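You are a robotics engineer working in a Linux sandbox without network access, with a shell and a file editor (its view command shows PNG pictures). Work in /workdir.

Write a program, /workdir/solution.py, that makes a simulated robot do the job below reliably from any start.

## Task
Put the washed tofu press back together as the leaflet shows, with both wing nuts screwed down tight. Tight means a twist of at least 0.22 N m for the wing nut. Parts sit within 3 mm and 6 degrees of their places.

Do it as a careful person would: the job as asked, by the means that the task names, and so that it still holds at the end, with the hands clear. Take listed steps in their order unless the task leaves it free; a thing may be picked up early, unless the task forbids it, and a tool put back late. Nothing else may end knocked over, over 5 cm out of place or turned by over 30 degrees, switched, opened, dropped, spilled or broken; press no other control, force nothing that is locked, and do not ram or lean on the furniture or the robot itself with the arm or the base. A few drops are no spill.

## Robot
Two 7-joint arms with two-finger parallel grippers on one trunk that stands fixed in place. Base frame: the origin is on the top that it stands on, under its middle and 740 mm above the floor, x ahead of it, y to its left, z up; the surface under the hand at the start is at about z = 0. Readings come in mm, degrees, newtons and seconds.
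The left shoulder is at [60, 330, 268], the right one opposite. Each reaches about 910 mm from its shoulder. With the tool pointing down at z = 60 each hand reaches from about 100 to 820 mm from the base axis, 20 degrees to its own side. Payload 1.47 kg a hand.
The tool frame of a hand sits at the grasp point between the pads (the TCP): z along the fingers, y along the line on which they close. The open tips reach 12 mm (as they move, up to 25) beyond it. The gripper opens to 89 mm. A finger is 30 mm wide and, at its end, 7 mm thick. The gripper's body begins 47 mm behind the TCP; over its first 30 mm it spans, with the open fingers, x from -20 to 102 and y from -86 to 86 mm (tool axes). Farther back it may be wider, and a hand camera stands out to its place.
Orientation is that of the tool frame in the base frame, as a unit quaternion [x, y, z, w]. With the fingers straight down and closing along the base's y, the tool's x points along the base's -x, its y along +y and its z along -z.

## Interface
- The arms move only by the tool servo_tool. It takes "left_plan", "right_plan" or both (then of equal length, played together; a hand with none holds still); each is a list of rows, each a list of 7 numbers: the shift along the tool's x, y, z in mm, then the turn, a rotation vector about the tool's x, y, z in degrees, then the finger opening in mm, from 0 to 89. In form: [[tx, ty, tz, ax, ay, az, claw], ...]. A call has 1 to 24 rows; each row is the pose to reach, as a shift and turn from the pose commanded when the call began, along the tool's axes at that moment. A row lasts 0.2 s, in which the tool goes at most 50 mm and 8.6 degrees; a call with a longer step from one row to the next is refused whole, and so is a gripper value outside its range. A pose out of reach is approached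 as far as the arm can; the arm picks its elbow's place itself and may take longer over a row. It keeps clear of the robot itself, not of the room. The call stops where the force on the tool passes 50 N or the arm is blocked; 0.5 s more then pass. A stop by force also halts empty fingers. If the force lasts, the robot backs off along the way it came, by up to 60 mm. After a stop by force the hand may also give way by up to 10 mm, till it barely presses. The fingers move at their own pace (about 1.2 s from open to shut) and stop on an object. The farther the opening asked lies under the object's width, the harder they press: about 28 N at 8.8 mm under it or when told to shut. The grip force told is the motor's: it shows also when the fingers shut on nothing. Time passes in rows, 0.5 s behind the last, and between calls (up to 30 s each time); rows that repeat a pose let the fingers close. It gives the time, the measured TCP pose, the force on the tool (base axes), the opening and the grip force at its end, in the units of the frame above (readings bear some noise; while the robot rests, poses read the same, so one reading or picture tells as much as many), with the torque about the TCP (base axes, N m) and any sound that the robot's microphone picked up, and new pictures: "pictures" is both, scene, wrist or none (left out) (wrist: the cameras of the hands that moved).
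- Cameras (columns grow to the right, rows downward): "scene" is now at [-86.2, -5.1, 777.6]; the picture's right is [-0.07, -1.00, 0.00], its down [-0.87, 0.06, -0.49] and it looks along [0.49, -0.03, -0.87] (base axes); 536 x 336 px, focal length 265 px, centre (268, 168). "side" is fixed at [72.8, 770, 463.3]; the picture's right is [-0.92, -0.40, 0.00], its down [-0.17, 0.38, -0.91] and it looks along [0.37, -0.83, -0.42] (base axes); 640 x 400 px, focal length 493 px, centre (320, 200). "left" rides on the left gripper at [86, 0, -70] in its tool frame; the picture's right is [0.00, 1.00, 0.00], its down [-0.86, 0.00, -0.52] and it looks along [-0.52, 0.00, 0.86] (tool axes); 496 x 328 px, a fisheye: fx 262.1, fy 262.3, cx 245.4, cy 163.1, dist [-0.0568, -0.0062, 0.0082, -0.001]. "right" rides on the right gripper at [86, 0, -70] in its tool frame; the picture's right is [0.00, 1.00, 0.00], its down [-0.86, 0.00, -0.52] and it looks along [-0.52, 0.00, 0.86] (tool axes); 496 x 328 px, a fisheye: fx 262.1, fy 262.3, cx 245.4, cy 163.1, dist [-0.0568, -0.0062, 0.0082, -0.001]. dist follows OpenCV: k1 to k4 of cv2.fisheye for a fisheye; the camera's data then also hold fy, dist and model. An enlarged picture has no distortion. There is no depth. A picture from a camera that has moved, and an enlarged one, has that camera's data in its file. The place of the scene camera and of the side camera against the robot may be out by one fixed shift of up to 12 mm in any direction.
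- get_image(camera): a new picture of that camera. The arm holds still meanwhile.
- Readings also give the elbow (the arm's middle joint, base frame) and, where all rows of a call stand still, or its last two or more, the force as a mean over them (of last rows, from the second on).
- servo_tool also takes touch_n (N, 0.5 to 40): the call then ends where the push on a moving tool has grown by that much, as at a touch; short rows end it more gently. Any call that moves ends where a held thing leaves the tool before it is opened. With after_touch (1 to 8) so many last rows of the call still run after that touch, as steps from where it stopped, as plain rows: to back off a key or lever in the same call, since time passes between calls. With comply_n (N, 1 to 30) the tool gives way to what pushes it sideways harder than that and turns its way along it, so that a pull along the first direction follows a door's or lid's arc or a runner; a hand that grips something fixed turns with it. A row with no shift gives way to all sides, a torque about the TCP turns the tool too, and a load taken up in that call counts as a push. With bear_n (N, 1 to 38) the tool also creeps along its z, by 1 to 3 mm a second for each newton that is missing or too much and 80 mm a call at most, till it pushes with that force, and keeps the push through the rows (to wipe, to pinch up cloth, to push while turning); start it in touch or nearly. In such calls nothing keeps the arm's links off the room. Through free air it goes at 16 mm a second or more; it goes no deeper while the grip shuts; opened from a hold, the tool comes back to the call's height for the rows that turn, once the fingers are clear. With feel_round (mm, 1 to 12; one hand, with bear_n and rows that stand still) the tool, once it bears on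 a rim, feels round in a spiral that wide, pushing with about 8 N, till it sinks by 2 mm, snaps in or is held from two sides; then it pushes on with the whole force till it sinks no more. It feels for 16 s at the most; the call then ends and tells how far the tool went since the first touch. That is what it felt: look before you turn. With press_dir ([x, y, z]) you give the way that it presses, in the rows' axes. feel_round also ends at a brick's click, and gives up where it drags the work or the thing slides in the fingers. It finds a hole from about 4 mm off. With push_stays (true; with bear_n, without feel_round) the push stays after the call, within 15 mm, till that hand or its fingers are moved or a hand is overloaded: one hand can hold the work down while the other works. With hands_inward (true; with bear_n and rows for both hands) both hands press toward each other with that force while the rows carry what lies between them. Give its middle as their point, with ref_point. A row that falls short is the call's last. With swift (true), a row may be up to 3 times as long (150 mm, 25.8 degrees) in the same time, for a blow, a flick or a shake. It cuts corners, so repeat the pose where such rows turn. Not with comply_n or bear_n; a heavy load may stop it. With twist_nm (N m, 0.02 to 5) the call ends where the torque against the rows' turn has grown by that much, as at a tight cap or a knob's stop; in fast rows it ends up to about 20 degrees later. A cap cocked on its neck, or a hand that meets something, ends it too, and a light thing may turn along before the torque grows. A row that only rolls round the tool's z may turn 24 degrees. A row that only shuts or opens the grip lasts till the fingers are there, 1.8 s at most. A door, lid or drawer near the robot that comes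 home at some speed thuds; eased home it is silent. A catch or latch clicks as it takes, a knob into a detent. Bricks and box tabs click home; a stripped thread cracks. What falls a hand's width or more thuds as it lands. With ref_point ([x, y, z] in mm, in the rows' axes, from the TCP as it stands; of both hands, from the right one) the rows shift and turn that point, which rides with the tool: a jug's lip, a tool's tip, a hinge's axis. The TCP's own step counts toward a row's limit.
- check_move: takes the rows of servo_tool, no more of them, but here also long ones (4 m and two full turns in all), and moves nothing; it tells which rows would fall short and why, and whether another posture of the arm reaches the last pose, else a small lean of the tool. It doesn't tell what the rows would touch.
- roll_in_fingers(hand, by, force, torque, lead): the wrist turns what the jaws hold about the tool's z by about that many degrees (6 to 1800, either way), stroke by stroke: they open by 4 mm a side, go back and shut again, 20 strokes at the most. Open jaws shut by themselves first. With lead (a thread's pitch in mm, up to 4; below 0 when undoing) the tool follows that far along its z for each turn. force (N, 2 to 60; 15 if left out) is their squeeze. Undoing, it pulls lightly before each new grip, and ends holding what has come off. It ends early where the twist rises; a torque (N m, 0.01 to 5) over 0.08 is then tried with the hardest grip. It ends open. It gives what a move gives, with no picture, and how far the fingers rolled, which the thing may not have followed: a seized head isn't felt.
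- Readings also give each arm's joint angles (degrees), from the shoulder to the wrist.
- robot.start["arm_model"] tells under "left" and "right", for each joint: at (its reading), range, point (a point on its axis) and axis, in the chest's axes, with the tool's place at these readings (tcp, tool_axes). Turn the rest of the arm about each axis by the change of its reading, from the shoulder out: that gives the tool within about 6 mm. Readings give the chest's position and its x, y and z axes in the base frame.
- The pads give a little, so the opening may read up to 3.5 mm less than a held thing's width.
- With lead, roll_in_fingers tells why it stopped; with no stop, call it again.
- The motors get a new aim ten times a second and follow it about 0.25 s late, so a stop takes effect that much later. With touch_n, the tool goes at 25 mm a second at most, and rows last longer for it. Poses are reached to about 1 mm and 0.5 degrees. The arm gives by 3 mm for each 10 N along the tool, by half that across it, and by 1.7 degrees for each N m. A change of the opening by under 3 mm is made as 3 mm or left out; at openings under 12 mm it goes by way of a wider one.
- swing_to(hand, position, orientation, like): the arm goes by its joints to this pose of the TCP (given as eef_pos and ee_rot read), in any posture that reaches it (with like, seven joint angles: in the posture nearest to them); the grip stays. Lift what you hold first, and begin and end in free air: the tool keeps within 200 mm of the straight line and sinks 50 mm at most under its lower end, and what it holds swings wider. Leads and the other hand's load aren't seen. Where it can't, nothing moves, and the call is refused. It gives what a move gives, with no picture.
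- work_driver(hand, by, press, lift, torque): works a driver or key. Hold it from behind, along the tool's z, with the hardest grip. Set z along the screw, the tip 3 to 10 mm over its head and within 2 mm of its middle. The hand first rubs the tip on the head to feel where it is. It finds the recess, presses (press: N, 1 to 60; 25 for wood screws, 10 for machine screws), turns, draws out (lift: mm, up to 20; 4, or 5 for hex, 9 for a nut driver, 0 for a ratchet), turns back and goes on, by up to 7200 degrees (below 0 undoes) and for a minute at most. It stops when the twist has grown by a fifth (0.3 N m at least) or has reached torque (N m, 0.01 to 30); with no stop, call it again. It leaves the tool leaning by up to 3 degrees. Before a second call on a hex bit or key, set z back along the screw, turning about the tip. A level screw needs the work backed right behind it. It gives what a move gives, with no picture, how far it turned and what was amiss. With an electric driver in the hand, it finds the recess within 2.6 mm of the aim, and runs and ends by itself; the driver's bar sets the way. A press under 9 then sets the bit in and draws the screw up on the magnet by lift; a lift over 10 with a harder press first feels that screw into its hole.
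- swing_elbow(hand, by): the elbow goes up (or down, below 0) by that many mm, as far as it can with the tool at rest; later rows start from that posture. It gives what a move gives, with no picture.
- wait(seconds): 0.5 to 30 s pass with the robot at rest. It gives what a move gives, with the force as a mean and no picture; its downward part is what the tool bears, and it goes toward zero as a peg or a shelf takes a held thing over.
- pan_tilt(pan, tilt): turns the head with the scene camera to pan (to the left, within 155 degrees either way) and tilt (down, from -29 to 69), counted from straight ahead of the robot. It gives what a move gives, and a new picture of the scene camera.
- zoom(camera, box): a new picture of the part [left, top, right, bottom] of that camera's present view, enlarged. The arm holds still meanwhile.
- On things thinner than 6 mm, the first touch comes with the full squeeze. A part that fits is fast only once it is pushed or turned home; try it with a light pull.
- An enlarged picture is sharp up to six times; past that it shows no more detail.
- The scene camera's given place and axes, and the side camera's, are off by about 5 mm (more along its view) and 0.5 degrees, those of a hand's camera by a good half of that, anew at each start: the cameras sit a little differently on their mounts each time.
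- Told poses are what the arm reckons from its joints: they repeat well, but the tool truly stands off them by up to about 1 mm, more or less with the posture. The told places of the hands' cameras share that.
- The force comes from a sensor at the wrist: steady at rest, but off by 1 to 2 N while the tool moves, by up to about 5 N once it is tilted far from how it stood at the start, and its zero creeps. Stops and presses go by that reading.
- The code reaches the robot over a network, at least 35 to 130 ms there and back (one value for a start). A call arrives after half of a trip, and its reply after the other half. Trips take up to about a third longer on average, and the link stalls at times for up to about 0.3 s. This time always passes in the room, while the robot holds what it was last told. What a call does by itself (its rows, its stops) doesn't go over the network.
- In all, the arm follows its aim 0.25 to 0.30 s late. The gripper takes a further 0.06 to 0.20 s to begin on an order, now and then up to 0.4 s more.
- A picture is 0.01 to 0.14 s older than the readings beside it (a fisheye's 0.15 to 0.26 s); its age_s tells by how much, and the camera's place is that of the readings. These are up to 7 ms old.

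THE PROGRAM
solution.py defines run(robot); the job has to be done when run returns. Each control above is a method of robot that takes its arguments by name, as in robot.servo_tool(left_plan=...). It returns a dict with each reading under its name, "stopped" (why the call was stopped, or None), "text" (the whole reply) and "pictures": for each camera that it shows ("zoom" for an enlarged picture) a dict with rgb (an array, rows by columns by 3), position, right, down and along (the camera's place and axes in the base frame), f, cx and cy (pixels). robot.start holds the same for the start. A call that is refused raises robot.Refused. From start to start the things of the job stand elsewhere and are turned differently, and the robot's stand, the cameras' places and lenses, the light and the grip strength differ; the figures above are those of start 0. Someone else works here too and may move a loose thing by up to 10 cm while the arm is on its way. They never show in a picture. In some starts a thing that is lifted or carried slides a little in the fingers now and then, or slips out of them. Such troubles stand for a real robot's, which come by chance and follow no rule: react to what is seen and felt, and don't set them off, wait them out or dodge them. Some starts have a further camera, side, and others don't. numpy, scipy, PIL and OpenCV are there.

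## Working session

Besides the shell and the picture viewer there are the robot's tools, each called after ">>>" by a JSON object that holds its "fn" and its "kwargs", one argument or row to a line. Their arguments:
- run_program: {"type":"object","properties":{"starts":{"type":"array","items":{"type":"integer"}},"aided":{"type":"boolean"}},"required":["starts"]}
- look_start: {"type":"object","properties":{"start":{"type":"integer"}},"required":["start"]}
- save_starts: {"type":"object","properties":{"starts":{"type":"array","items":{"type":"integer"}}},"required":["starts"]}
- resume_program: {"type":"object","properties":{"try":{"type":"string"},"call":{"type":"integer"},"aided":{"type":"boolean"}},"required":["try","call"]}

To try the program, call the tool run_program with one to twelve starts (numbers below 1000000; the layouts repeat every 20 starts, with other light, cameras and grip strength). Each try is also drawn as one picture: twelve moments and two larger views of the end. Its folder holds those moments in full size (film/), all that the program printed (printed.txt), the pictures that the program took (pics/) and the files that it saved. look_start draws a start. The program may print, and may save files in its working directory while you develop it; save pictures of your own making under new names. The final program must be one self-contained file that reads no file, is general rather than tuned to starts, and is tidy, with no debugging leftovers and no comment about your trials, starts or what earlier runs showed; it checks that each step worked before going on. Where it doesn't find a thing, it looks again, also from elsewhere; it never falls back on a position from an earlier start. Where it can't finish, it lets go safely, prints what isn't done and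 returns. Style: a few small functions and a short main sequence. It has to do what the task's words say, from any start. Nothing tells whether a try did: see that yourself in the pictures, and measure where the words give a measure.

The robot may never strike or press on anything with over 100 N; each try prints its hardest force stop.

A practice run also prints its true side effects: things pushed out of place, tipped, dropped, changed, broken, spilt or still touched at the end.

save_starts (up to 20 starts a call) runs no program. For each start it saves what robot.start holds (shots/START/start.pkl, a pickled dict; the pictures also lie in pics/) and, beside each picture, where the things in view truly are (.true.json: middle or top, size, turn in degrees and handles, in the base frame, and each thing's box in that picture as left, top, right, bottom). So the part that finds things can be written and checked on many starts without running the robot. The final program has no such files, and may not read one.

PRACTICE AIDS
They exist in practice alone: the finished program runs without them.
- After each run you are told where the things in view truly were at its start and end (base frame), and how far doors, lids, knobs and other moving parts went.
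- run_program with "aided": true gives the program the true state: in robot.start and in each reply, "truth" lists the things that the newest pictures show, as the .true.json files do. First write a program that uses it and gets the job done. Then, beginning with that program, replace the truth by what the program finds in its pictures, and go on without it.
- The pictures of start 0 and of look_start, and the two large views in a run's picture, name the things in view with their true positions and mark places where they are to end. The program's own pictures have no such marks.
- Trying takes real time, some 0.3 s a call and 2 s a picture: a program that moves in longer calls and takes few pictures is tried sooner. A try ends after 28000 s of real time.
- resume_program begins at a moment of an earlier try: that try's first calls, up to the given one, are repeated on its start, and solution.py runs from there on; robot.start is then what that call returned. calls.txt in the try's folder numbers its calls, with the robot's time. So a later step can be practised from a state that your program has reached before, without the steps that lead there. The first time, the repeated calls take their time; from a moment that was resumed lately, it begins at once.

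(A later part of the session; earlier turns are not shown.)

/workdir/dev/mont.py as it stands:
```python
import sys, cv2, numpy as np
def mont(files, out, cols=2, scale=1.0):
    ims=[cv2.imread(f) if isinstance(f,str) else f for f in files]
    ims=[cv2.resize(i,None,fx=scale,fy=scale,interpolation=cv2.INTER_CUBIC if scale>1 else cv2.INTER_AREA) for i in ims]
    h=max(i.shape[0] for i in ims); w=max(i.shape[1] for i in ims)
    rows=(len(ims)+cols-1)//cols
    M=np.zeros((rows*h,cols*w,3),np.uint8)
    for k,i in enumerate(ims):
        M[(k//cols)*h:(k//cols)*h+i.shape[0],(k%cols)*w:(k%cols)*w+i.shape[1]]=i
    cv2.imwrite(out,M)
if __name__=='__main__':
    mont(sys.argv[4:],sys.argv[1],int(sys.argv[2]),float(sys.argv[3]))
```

>>> {"fn": "run_program", "kwargs": {
  "starts": [0]
}}

```text
start 0: the program ran to its end; ended at 64 s after 66 calls; force stops 0; side effects: none; picture: runs/005_start0/film.png
truly, at the start (base frame, mm): tofu press base middle [351.0, -34.0, 68.0], turned 34.0 degrees; slotted floor middle [187.0, 252.0, 11.0], turned 85.0 degrees; long side wall middle [363.0, 275.0, 38.0], turned -92.0 degrees; short end wall middle [292.0, -261.0, 36.0], turned 0.0 degrees; long side wall middle [443.0, 272.0, 38.0], turned -92.0 degrees; short end wall middle [292.0, -326.0, 36.0], turned 0.0 degrees; pressing lid middle [382.0, -452.0, 41.0], turned -103.0 degrees; cross bar middle [484.0, -462.0, 20.0], turned 77.0 degrees; wing nut middle [172.0, 116.0, 9.0], turned 171.0 degrees; wing nut middle [246.0, -458.0, 17.0], turned 178.0 degrees; tofu press leaflet middle [622.0, -40.0, 133.0], turned -90.0 degrees; second tofu press board middle [357.0, -357.0, 9.0], turned -90.0 degrees; first tofu press board middle [348.0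, 276.0, 9.0], turned -92.0 degrees
truly, at the end (base frame, mm): tofu press base middle [351.0, -34.0, 68.0], turned 34.0 degrees; slotted floor middle [187.0, 252.0, 11.0], turned 85.0 degrees; long side wall middle [363.0, 275.0, 38.0], turned -92.0 degrees; short end wall middle [292.0, -261.0, 36.0], turned 0.0 degrees; long side wall middle [443.0, 272.0, 38.0], turned -92.0 degrees; short end wall middle [292.0, -326.0, 36.0], turned 0.0 degrees; pressing lid middle [382.0, -452.0, 41.0], turned -103.0 degrees; cross bar middle [484.0, -462.0, 20.0], turned 77.0 degrees; wing nut middle [118.0, 154.0, 9.0], turned 178.0 degrees; wing nut middle [246.0, -458.0, 17.0], turned 178.0 degrees; second tofu press board middle [357.0, -357.0, 9.0], turned -90.0 degrees; first tofu press board middle [348.0, 276.0, 9.0], turned -92.0 degrees
9 300.2 200.3] None t 24.9 real 1.3
0.90 times; it has an f, cx and cy of its own {'position': array([324.8, 221.3, 270.7]), 'right': array([-0.91, -0.41,  0.  ]), 'down': array([-0.35,  0.78,  0.52]), 'along': array([-0.21,  0.47, -0.86]), 'f': 236.9, 'cx': 507.8, 'cy': 507.8, 'age_s': 0.256}
swing left [187.  204.4 126.9] err 0.0 [ 52. -52.   0. 173.  -7.  67. -35.] -> [ 51.5 -51.8   0.5 172.8  -6.2  67.  -35.3] [187.1 204.3 126.8] None t 27.0 real 1.5
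no ik
swing left [180.8 123.4  83.8] err 0.0 [ 53. -34.  -0. 174.  15.  41. -99.] -> [ 52.8 -33.6   0.1 173.5  15.8  40.8 -99.4] [181.  123.7  83.8] None t 29.8 real 2.1
swing left [172.  114.3  84.6] err 0.0 [ 63. -32.  -0. 172.  -0.  40. -27.] -> [ 62.7 -32.5  -0.1 172.4  -0.4  39.8 -27. ] [172.4 114.   84.6] None t 32.8 real 1.9
swing left [173.5 116.8  84.6] err 0.0 [ 62. -33.   0. 173.   0.  40.  92.] -> [ 59.8 -32.7   3.  172.5   2.3  40.3  90.8] [173.  116.5  84.2] None t 36.6 real 2.4
swing left [350. 300. 250.] err 0.0 [  6. -37.   0. 146.  -0.  71.   6.] -> [  5.8 -37.   -0.1 145.7   0.1  71.3   5.9] [349.5 300.6 250.6] None t 39.8 real 2.0
swing right [ 292.  -196.6  154.3] err 0.0 [ 39. -28.   0. 155. -13.  63. -44.] -> [ 38.2 -27.5   0.8 154.8 -12.6  63.  -44.8] [ 291.5 -195.8  153.9] None t 42.3 real 1.9
swing right [ 324.6 -261.   167. ] err 0.0 [ 15. -37.   0. 159.  -0.  57.  15.] -> [ 14.4 -36.5   0.2 159.4   0.2  57.1  14.7] [ 324.7 -261.1  167. ] None t 44.9 real 1.7
swing right [ 423.8 -461.7  174.2] err 0.0 [-20. -12.  -0. 139.  -0.  53.  -7.] -> [-19.4 -11.9  -0.5 139.   -0.1  52.9  -7. ] [ 424.4 -461.8  174.4] None t 47.1 real 1.4
swing right [ 385.9 -435.2  179.4] err 0.0 [ -24.  -20.   -0.  145.   12.   57. -107.] -> [ -23.1  -19.8   -0.4  145.2   11.5   57.2 -107. ] [ 386.1 -435.2  179.3] None t 50.4 real 2.1
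swing right [ 447.6 -453.6  215.7] err 0.0 [-18. -29.  -0. 159.   8.  19. -11.] -> [-17.7 -29.3  -0.1 159.2   7.2  19.4 -10.9] [ 447.6 -453.4  216.2] None t 53.6 real 2.0
swing right [ 468.5 -529.   207. ] err 0.0 [-26.  -2.   0. 122.  -0.  59.  77.] -> [-25.6  -1.5  -0.4 122.3   0.   59.3  77. ] [ 468.7 -528.9  207.1] None t 56.6 real 2.0
swing right [ 247.7 -458.    92.6] err 0.0 [-34. -39.  -0. 175.  -0.  45. -34.] -> [-33.5 -39.4  -1.2 174.7  -0.8  44.6 -33.8] [ 247.9 -457.8   92.5] None t 60.2 real 2.2
swing right [ 246.  -459.7   92.6] err 0.0 [-35. -39.   0. 175.   0.  45.  55.] -> [-35.3 -39.5   0.6 174.7   0.7  44.7  54.7] [ 246.2 -459.3   92.2] None t 63.4 real 1.8
```

```bash
cd /workdir; d=$(ls -d runs/* | tail -1); echo $d; cut -c1-430 $d/printed.txt | head -90; cat > dev/pk.py <<'E'
import sys,pickle,cv2
sys.path.insert(0,'/workdir/dev')
from mont import mont
out,cols,scale=sys.argv[1],int(sys.argv[2]),float(sys.argv[3])
ims=[]
for a in sys.argv[4:]:
    f,i=a.split(':'); ims.append(pickle.load(open(f,'rb'))[2][int(i)]['rgb'][...,::-1].copy())
mont(ims,out,cols,scale)
E
python3 dev/pk.py tmp/a.png 3 0.85 $d/G24_89.pkl:0 $d/G24_40.pkl:0 $d/G24_12.pkl:0 $d/G-66_89.pkl:0 $d/G-66_40.pkl:0 $d/G-66_12.pkl:0 $d/G24_89.pkl:1 $d/G24_40.pkl:1 $d/G24_12.pkl:1
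```

```text
runs/005_start0
swing right [ 300. -450.  330.] err 0.0 [-27. -41.   0. 135.   0.  86.  33.] -> [-26.2 -41.6  -0.3 135.4  -0.1  86.   33.7] [ 300.3 -449.7  330.2] None t 4.3 real 3.8
swing left [350. 300. 250.] err 0.0 [  6. -37.   0. 146.  -0.  71.   6.] -> [  6.4 -36.6  -0.4 145.5  -0.3  71.2   6.5] [350.5 299.6 249.7] None t 8.1 real 3.1
swing left [290. 300. 200.] err 0.0 [  7. -50.   0. 161.   0.  69.  31.] -> [  6.7 -50.3   0.8 161.    0.5  69.3  30.9] [289.9 299.8 200. ] None t 9.5 real 1.5
move left [289.9 299.8 200. ] -> [  6.7 -50.3   0.7 161.    0.4  69.3  30.8] [289.9 300.  199.9] None t 10.4 real 0.8
88.9
move left [289.9 300.  199.9] -> [  6.7 -50.3   0.7 161.    0.4  69.3  30.8] [290.  300.  199.9] None t 12.4 real 1.2
40.0
move left [290.  300.  199.9] -> [  6.7 -50.3   0.7 161.    0.4  69.3  30.8] [290.  300.  199.9] None t 14.2 real 1.1
11.9
swing left [290. 300. 200.] err 0.0 [  7. -50.  -0. 161.  -0.  69. -59.] -> [  6.7 -50.3   0.6 161.1   0.5  69.2 -59. ] [289.9 300.  199.6] None t 17.2 real 2.3
move left [289.9 300.  199.6] -> [  6.7 -50.3   0.6 161.1   0.5  69.2 -58.9] [289.9 300.  199.5] None t 19.0 real 1.4
88.9
move left [289.9 300.  199.5] -> [  6.7 -50.3   0.6 161.1   0.5  69.2 -58.9] [289.7 300.2 199.4] None t 20.8 real 1.1
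40.3
move left [289.7 300.2 199.4] -> [  6.7 -50.3   0.6 161.1   0.5  69.2 -58.9] [289.7 300.3 199.4] None t 22.7 real 1.0
12.2
move left [289.7 300.3 199.4] -> [  6.7 -50.3   0.6 161.    0.5  69.3 -58.9] [289.9 300.2 200.3] None t 24.9 real 1.3
0.90 times; it has an f, cx and cy of its own {'position': array([324.8, 221.3, 270.7]), 'right': array([-0.91, -0.41,  0.  ]), 'down': array([-0.35,  0.78,  0.52]), 'along': array([-0.21,  0.47, -0.86]), 'f': 236.9, 'cx': 507.8, 'cy': 507.8, 'age_s': 0.256}
swing left [187.  204.4 126.9] err 0.0 [ 52. -52.   0. 173.  -7.  67. -35.] -> [ 51.5 -51.8   0.5 172.8  -6.2  67.  -35.3] [187.1 204.3 126.8] None t 27.0 real 1.5
no ik
swing left [180.8 123.4  83.8] err 0.0 [ 53. -34.  -0. 174.  15.  41. -99.] -> [ 52.8 -33.6   0.1 173.5  15.8  40.8 -99.4] [181.  123.7  83.8] None t 29.8 real 2.1
swing left [172.  114.3  84.6] err 0.0 [ 63. -32.  -0. 172.  -0.  40. -27.] -> [ 62.7 -32.5  -0.1 172.4  -0.4  39.8 -27. ] [172.4 114.   84.6] None t 32.8 real 1.9
swing left [173.5 116.8  84.6] err 0.0 [ 62. -33.   0. 173.   0.  40.  92.] -> [ 59.8 -32.7   3.  172.5   2.3  40.3  90.8] [173.  116.5  84.2] None t 36.6 real 2.4
swing left [350. 300. 250.] err 0.0 [  6. -37.   0. 146.  -0.  71.   6.] -> [  5.8 -37.   -0.1 145.7   0.1  71.3   5.9] [349.5 300.6 250.6] None t 39.8 real 2.0
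swing right [ 292.  -196.6  154.3] err 0.0 [ 39. -28.   0. 155. -13.  63. -44.] -> [ 38.2 -27.5   0.8 154.8 -12.6  63.  -44.8] [ 291.5 -195.8  153.9] None t 42.3 real 1.9
swing right [ 324.6 -261.   167. ] err 0.0 [ 15. -37.   0. 159.  -0.  57.  15.] -> [ 14.4 -36.5   0.2 159.4   0.2  57.1  14.7] [ 324.7 -261.1  167. ] None t 44.9 real 1.7
swing right [ 423.8 -461.7  174.2] err 0.0 [-20. -12.  -0. 139.  -0.  53.  -7.] -> [-19.4 -11.9  -0.5 139.   -0.1  52.9  -7. ] [ 424.4 -461.8  174.4] None t 47.1 real 1.4
swing right [ 385.9 -435.2  179.4] err 0.0 [ -24.  -20.   -0.  145.   12.   57. -107.] -> [ -23.1  -19.8   -0.4  145.2   11.5   57.2 -107. ] [ 386.1 -435.2  179.3] None t 50.4 real 2.1
swing right [ 447.6 -453.6  215.7] err 0.0 [-18. -29.  -0. 159.   8.  19. -11.] -> [-17.7 -29.3  -0.1 159.2   7.2  19.4 -10.9] [ 447.6 -453.4  216.2] None t 53.6 real 2.0
swing right [ 468.5 -529.   207. ] err 0.0 [-26.  -2.   0. 122.  -0.  59.  77.] -> [-25.6  -1.5  -0.4 122.3   0.   59.3  77. ] [ 468.7 -528.9  207.1] None t 56.6 real 2.0
swing right [ 247.7 -458.    92.6] err 0.0 [-34. -39.  -0. 175.  -0.  45. -34.] -> [-33.5 -39.4  -1.2 174.7  -0.8  44.6 -33.8] [ 247.9 -457.8   92.5] None t 60.2 real 2.2
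swing right [ 246.  -459.7   92.6] err 0.0 [-35. -39.   0. 175.   0.  45.  55.] -> [-35.3 -39.5   0.6 174.7   0.7  44.7  54.7] [ 246.2 -459.3   92.2] None t 63.4 real 1.8
```

View /workdir/tmp/a.png

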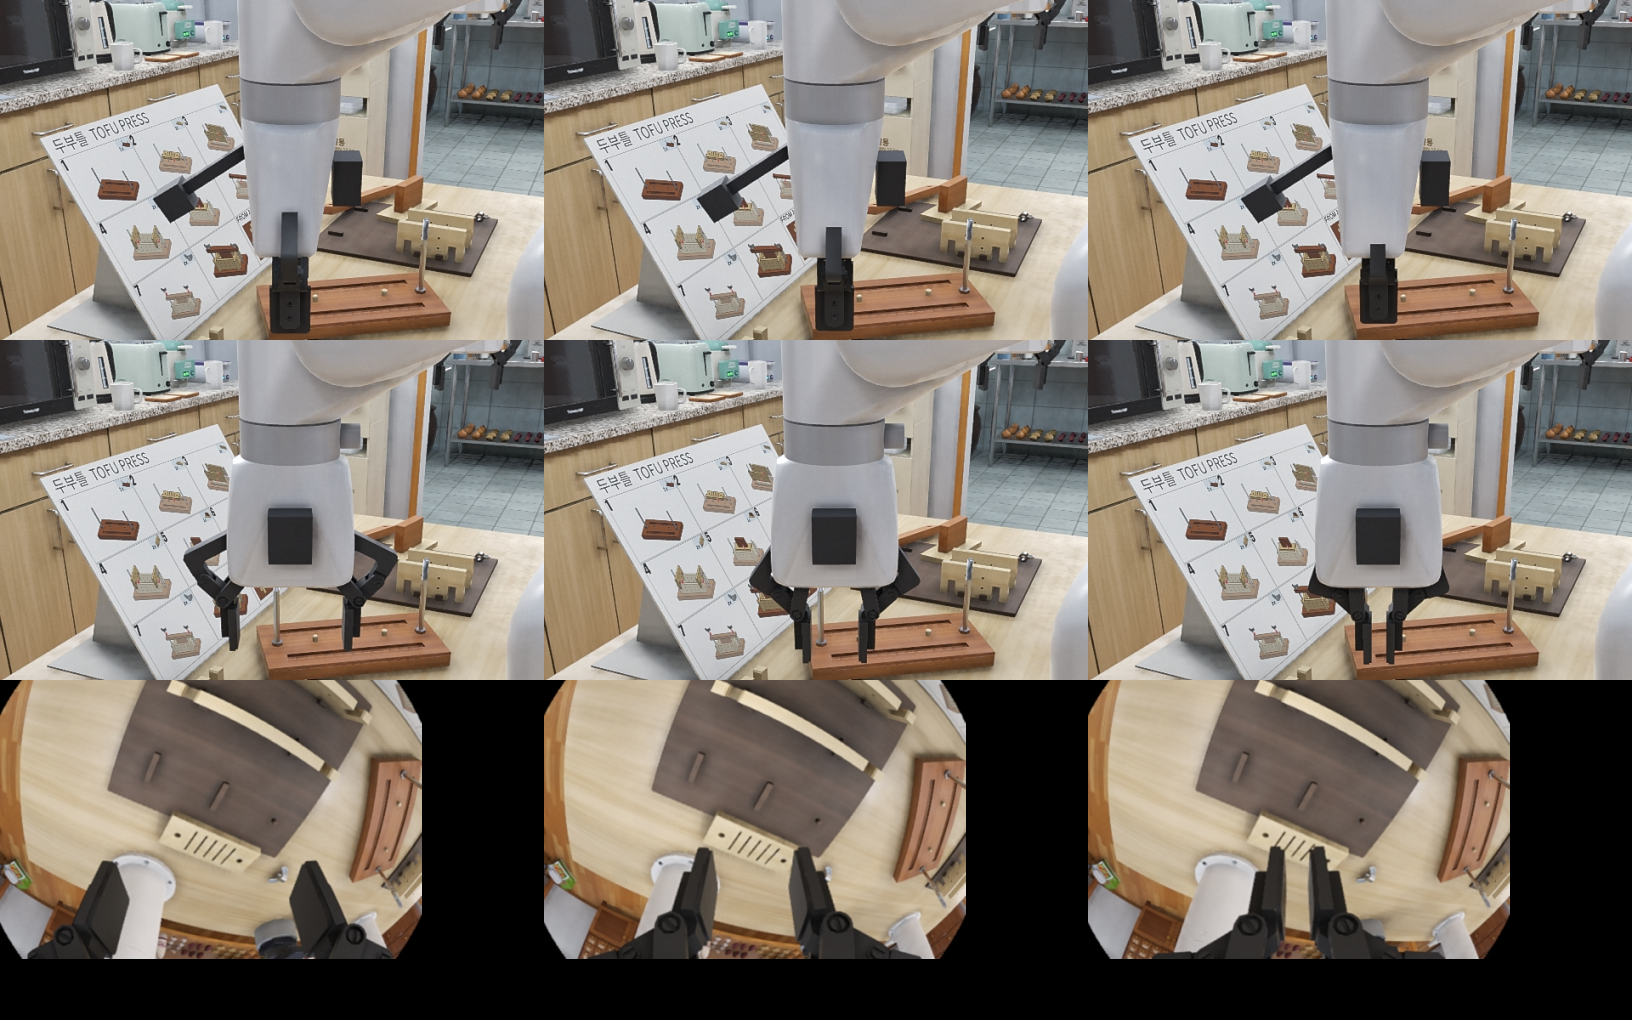

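```bash
cd /workdir; a=runs/004_start0; d=runs/005_start0; python3 dev/pk.py tmp/a.png 3 1.05 $a/L0.pkl:1 $a/L1.pkl:1 $a/L2.pkl:1 $a/L3.pkl:1 $a/L4.pkl:1 $d/L5.pkl:1 $d/L7.pkl:0 $d/L8.pkl:1 $d/L9.pkl:1;  python3 dev/pk.py tmp/b.png 3 1.05 $d/R{0,1,2,3,4,5}.pkl:1 $d/R6.pkl:2 $d/R7.pkl:2 $d/R7.pkl:1; python3 - <<'E'
import pickle
for f in ['R6','R4']:
    for p in pickle.load(open(f'/workdir/runs/005_start0/{f}.pkl','rb'))[2]: print(p['rgb'].shape,p['f'],p['cx'],p['cy'],p['along'])
E
```

```text
(328, 496, 3) 262.1 245.4 163.1 [-5.145e-01  1.000e-04 -8.575e-01]
(496, 496, 3) 454.8 241.5 245.9 [-5.147e-01  4.000e-04 -8.574e-01]
(496, 496, 3) 1282.1 234.3 243.1 [-5.148e-01  5.000e-04 -8.574e-01]
(328, 496, 3) 262.1 245.4 163.1 [-3.e-03 -9.e-04 -1.e+00]
(496, 496, 3) 454.8 241.5 245.9 [-0.0029 -0.0011 -1.    ]
```

View /workdir/tmp/a.png

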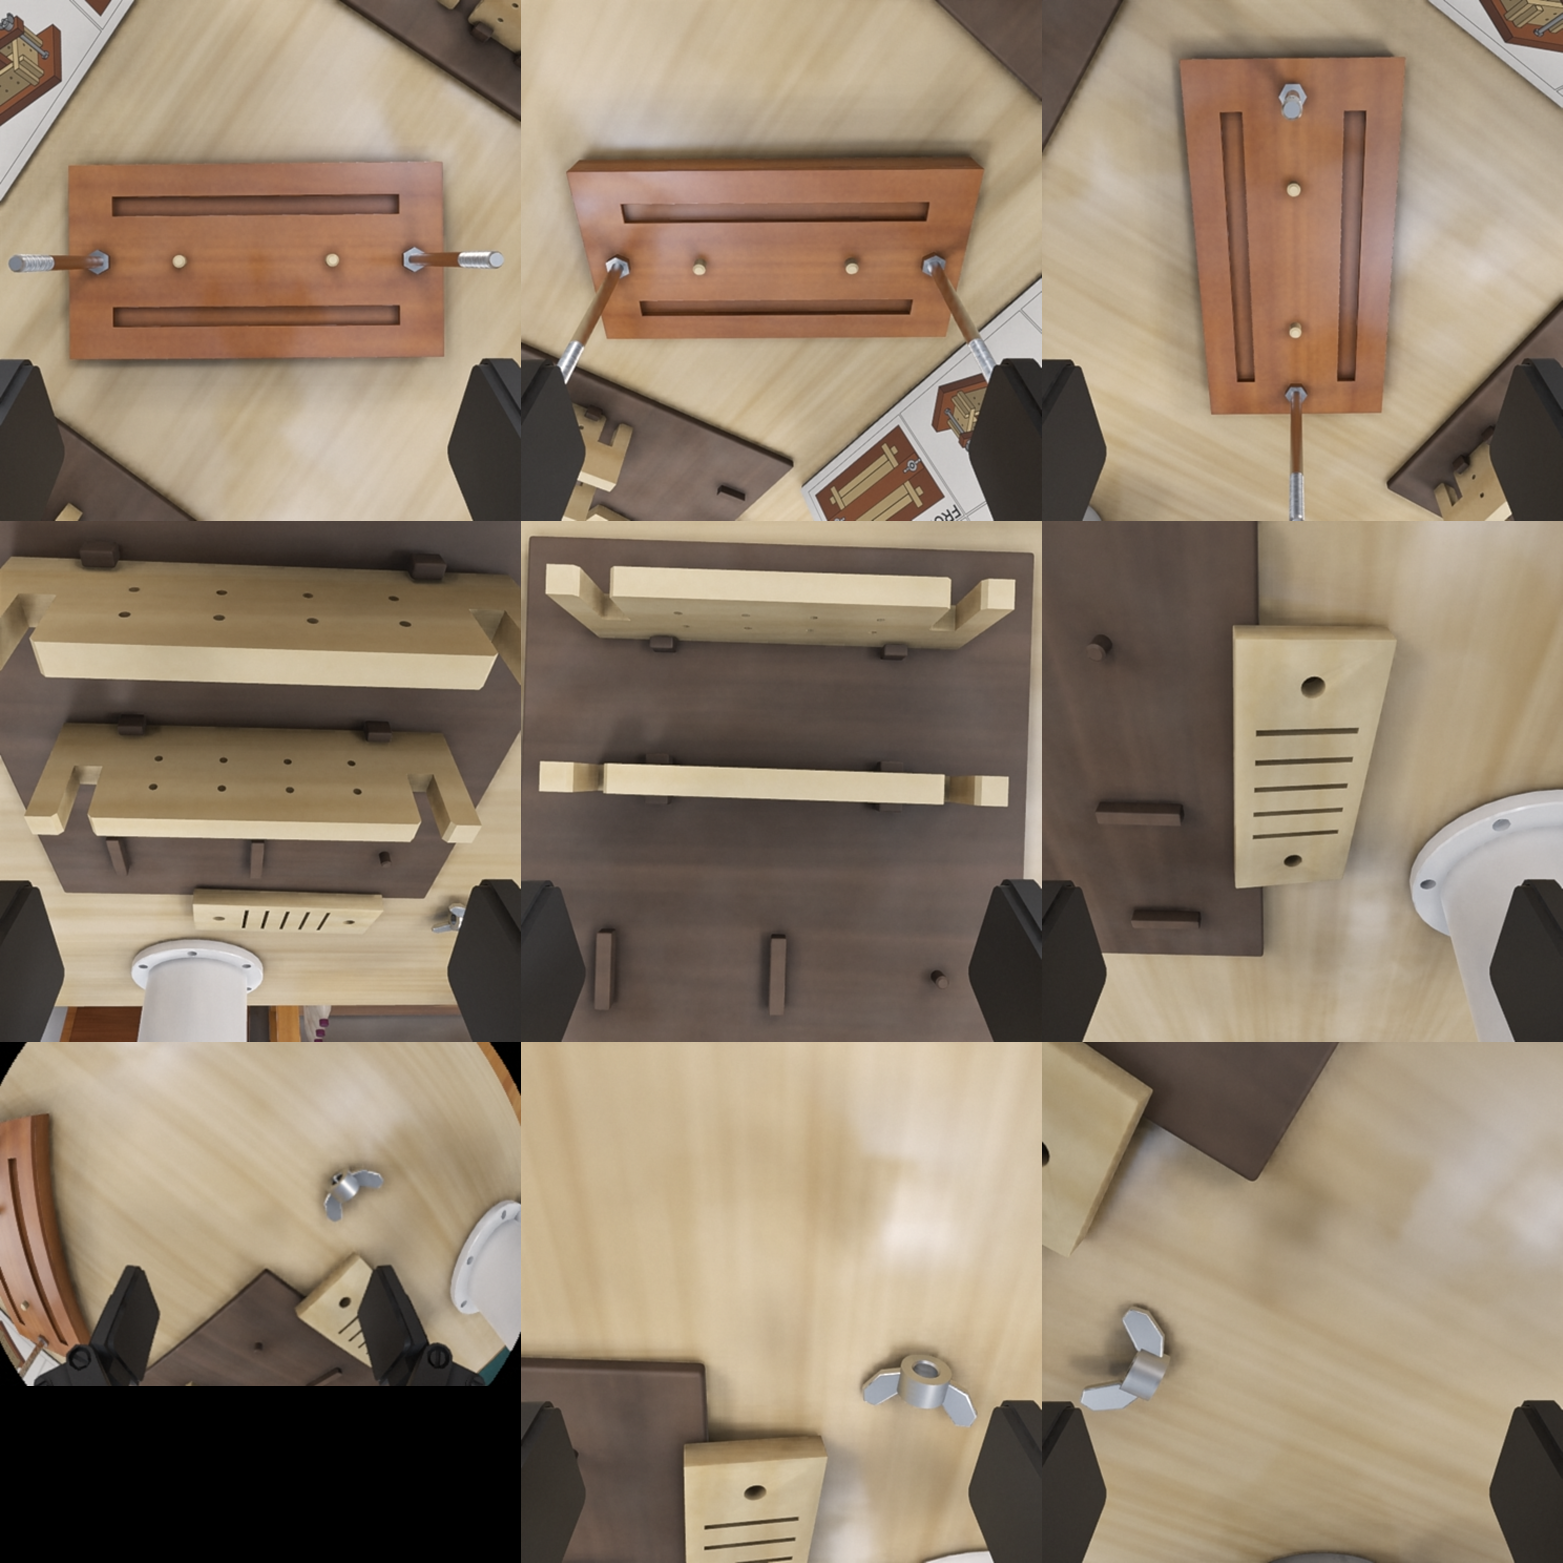

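View /workdir/tmp/b.png

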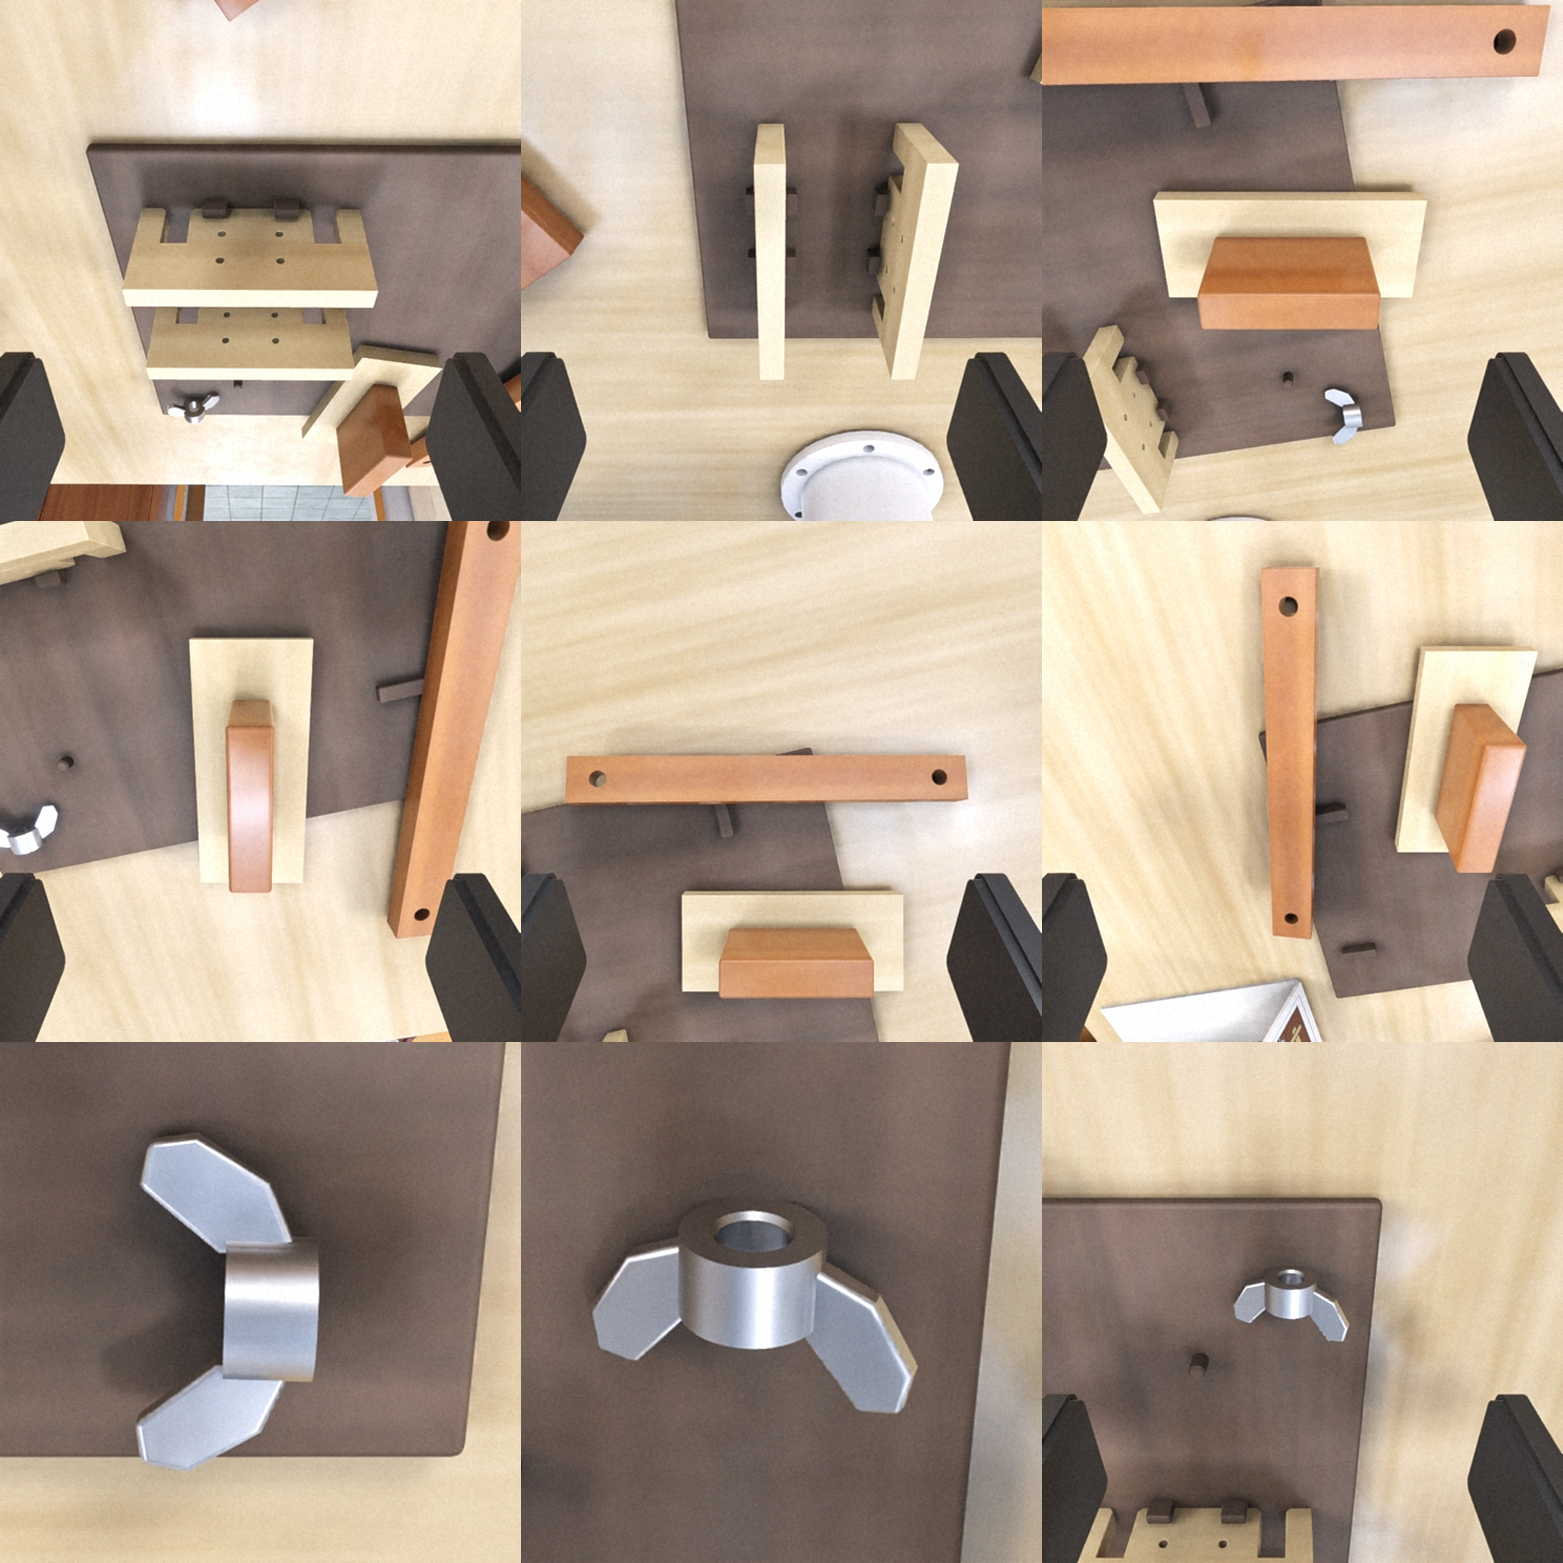

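```bash
cd /workdir; cat > dev/meas.py <<'E'
import numpy as np, pickle, cv2, sys
np.set_printoptions(suppress=True,linewidth=200,precision=2)
a='/workdir/runs/004_start0/'; d='/workdir/runs/005_start0/'
def P(f,i=1): return pickle.load(open(f+'.pkl','rb'))[2][i]
def ray(p,u,v):
    r=p['right']*(u-p['cx'])/p['f']+p['down']*(v-p['cy'])/p['f']+p['along']; return r/np.linalg.norm(r)
def tri(obs):
    A=np.zeros((3,3)); b=np.zeros(3)
    for p,u,v in obs:
        r=ray(p,u,v); M=np.eye(3)-np.outer(r,r); A+=M; b+=M@p['position']
    return np.linalg.solve(A,b)
def rect(p,O,U,V,w,h,s):
    x,y=np.meshgrid((np.arange(int(w*s))+.5)/s-w/2,h/2-(np.arange(int(h*s))+.5)/s)
    X=np.array(O)+x[...,None]*np.array(U)+y[...,None]*np.array(V)-p['position']
    z=X@p['along']; u=X@p['right']/z*p['f']+p['cx']-.5; v=X@p['down']/z*p['f']+p['cy']-.5
    im=cv2.remap(p['rgb'][...,::-1].copy(),u.astype('f4'),v.astype('f4'),cv2.INTER_CUBIC)
    for k in range(-int(w/20)*10,int(w/2)+1,10):
        X=int((k+w/2)*s); cv2.line(im,(X,0),(X,im.shape[0]),(0,255,0) if k==0 else (255,120,0),1) if 0 else None
        cv2.line(im,(X,0),(X,8),(255,0,0),1); cv2.putText(im,str(k),(X-10,20),0,.33,(255,0,0),1)
        for j in range(-int(h/20)*10,int(h/2)+1,10): cv2.circle(im,(X,int((h/2-j)*s)),1,(255,0,0),-1)
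    return im
if __name__=='__main__':
    L0,L1,L2=P(a+'L0'),P(a+'L1'),P(a+'L2')
    m=lambda x,y,c,r:((x-521*c)/1.05,(y-521*r)/1.05)
    print('corner',tri([(L0,*m(69,166,0,0)),(L1,*m(948,337,1,0))]),tri([(L0,*m(443,356,0,0)),(L1,*m(568,171,1,0))]))
    print('peg',tri([(L0,*m(179,261,0,0)),(L1,*m(852,269,1,0))]),tri([(L0,*m(332,260,0,0)),(L1,*m(699,270,1,0))]))
    c,s=np.cos(np.radians(34)),np.sin(np.radians(34))
    from mont import mont
    ims=[rect(L0,(351,-34,26),(c,s,0),(-s,c,0),280,150,3)]
    c,s=np.cos(np.radians(-92)),np.sin(np.radians(-92))
    ims.append(rect(P(a+'L3'),(369,275,38),(c,s,0),(0,0,1),220,90,3.8))
    ims.append(rect(P(d+'R0'),(292,-255,36),(1,0,0),(0,0,1),140,80,6))
    c,s=np.cos(np.radians(85)),np.sin(np.radians(85))
    ims.append(rect(P(d+'L5'),(187,252,17),(c,s,0),(s*.987,-c*.987,.156),170,90,5))
    ims.append(rect(P(d+'R6',2),(246,-458,19),(0,.94,-.34),(1,0,0),56,32,15))
    c,s=np.cos(np.radians(77)),np.sin(np.radians(77))
    ims.append(rect(P(d+'R4'),(484,-462,28),(c,s,0),(-s,c,0),270,60,3.1))
    mont(ims,'/workdir/tmp/a.png',2,1)
E
cd dev; python3 meas.py
```

```text
corner [489.95 -14.65  29.49] [208.2  -50.52  26.52]
peg [391.07  -4.55  36.37] [307.9  -61.58  36.71]
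```

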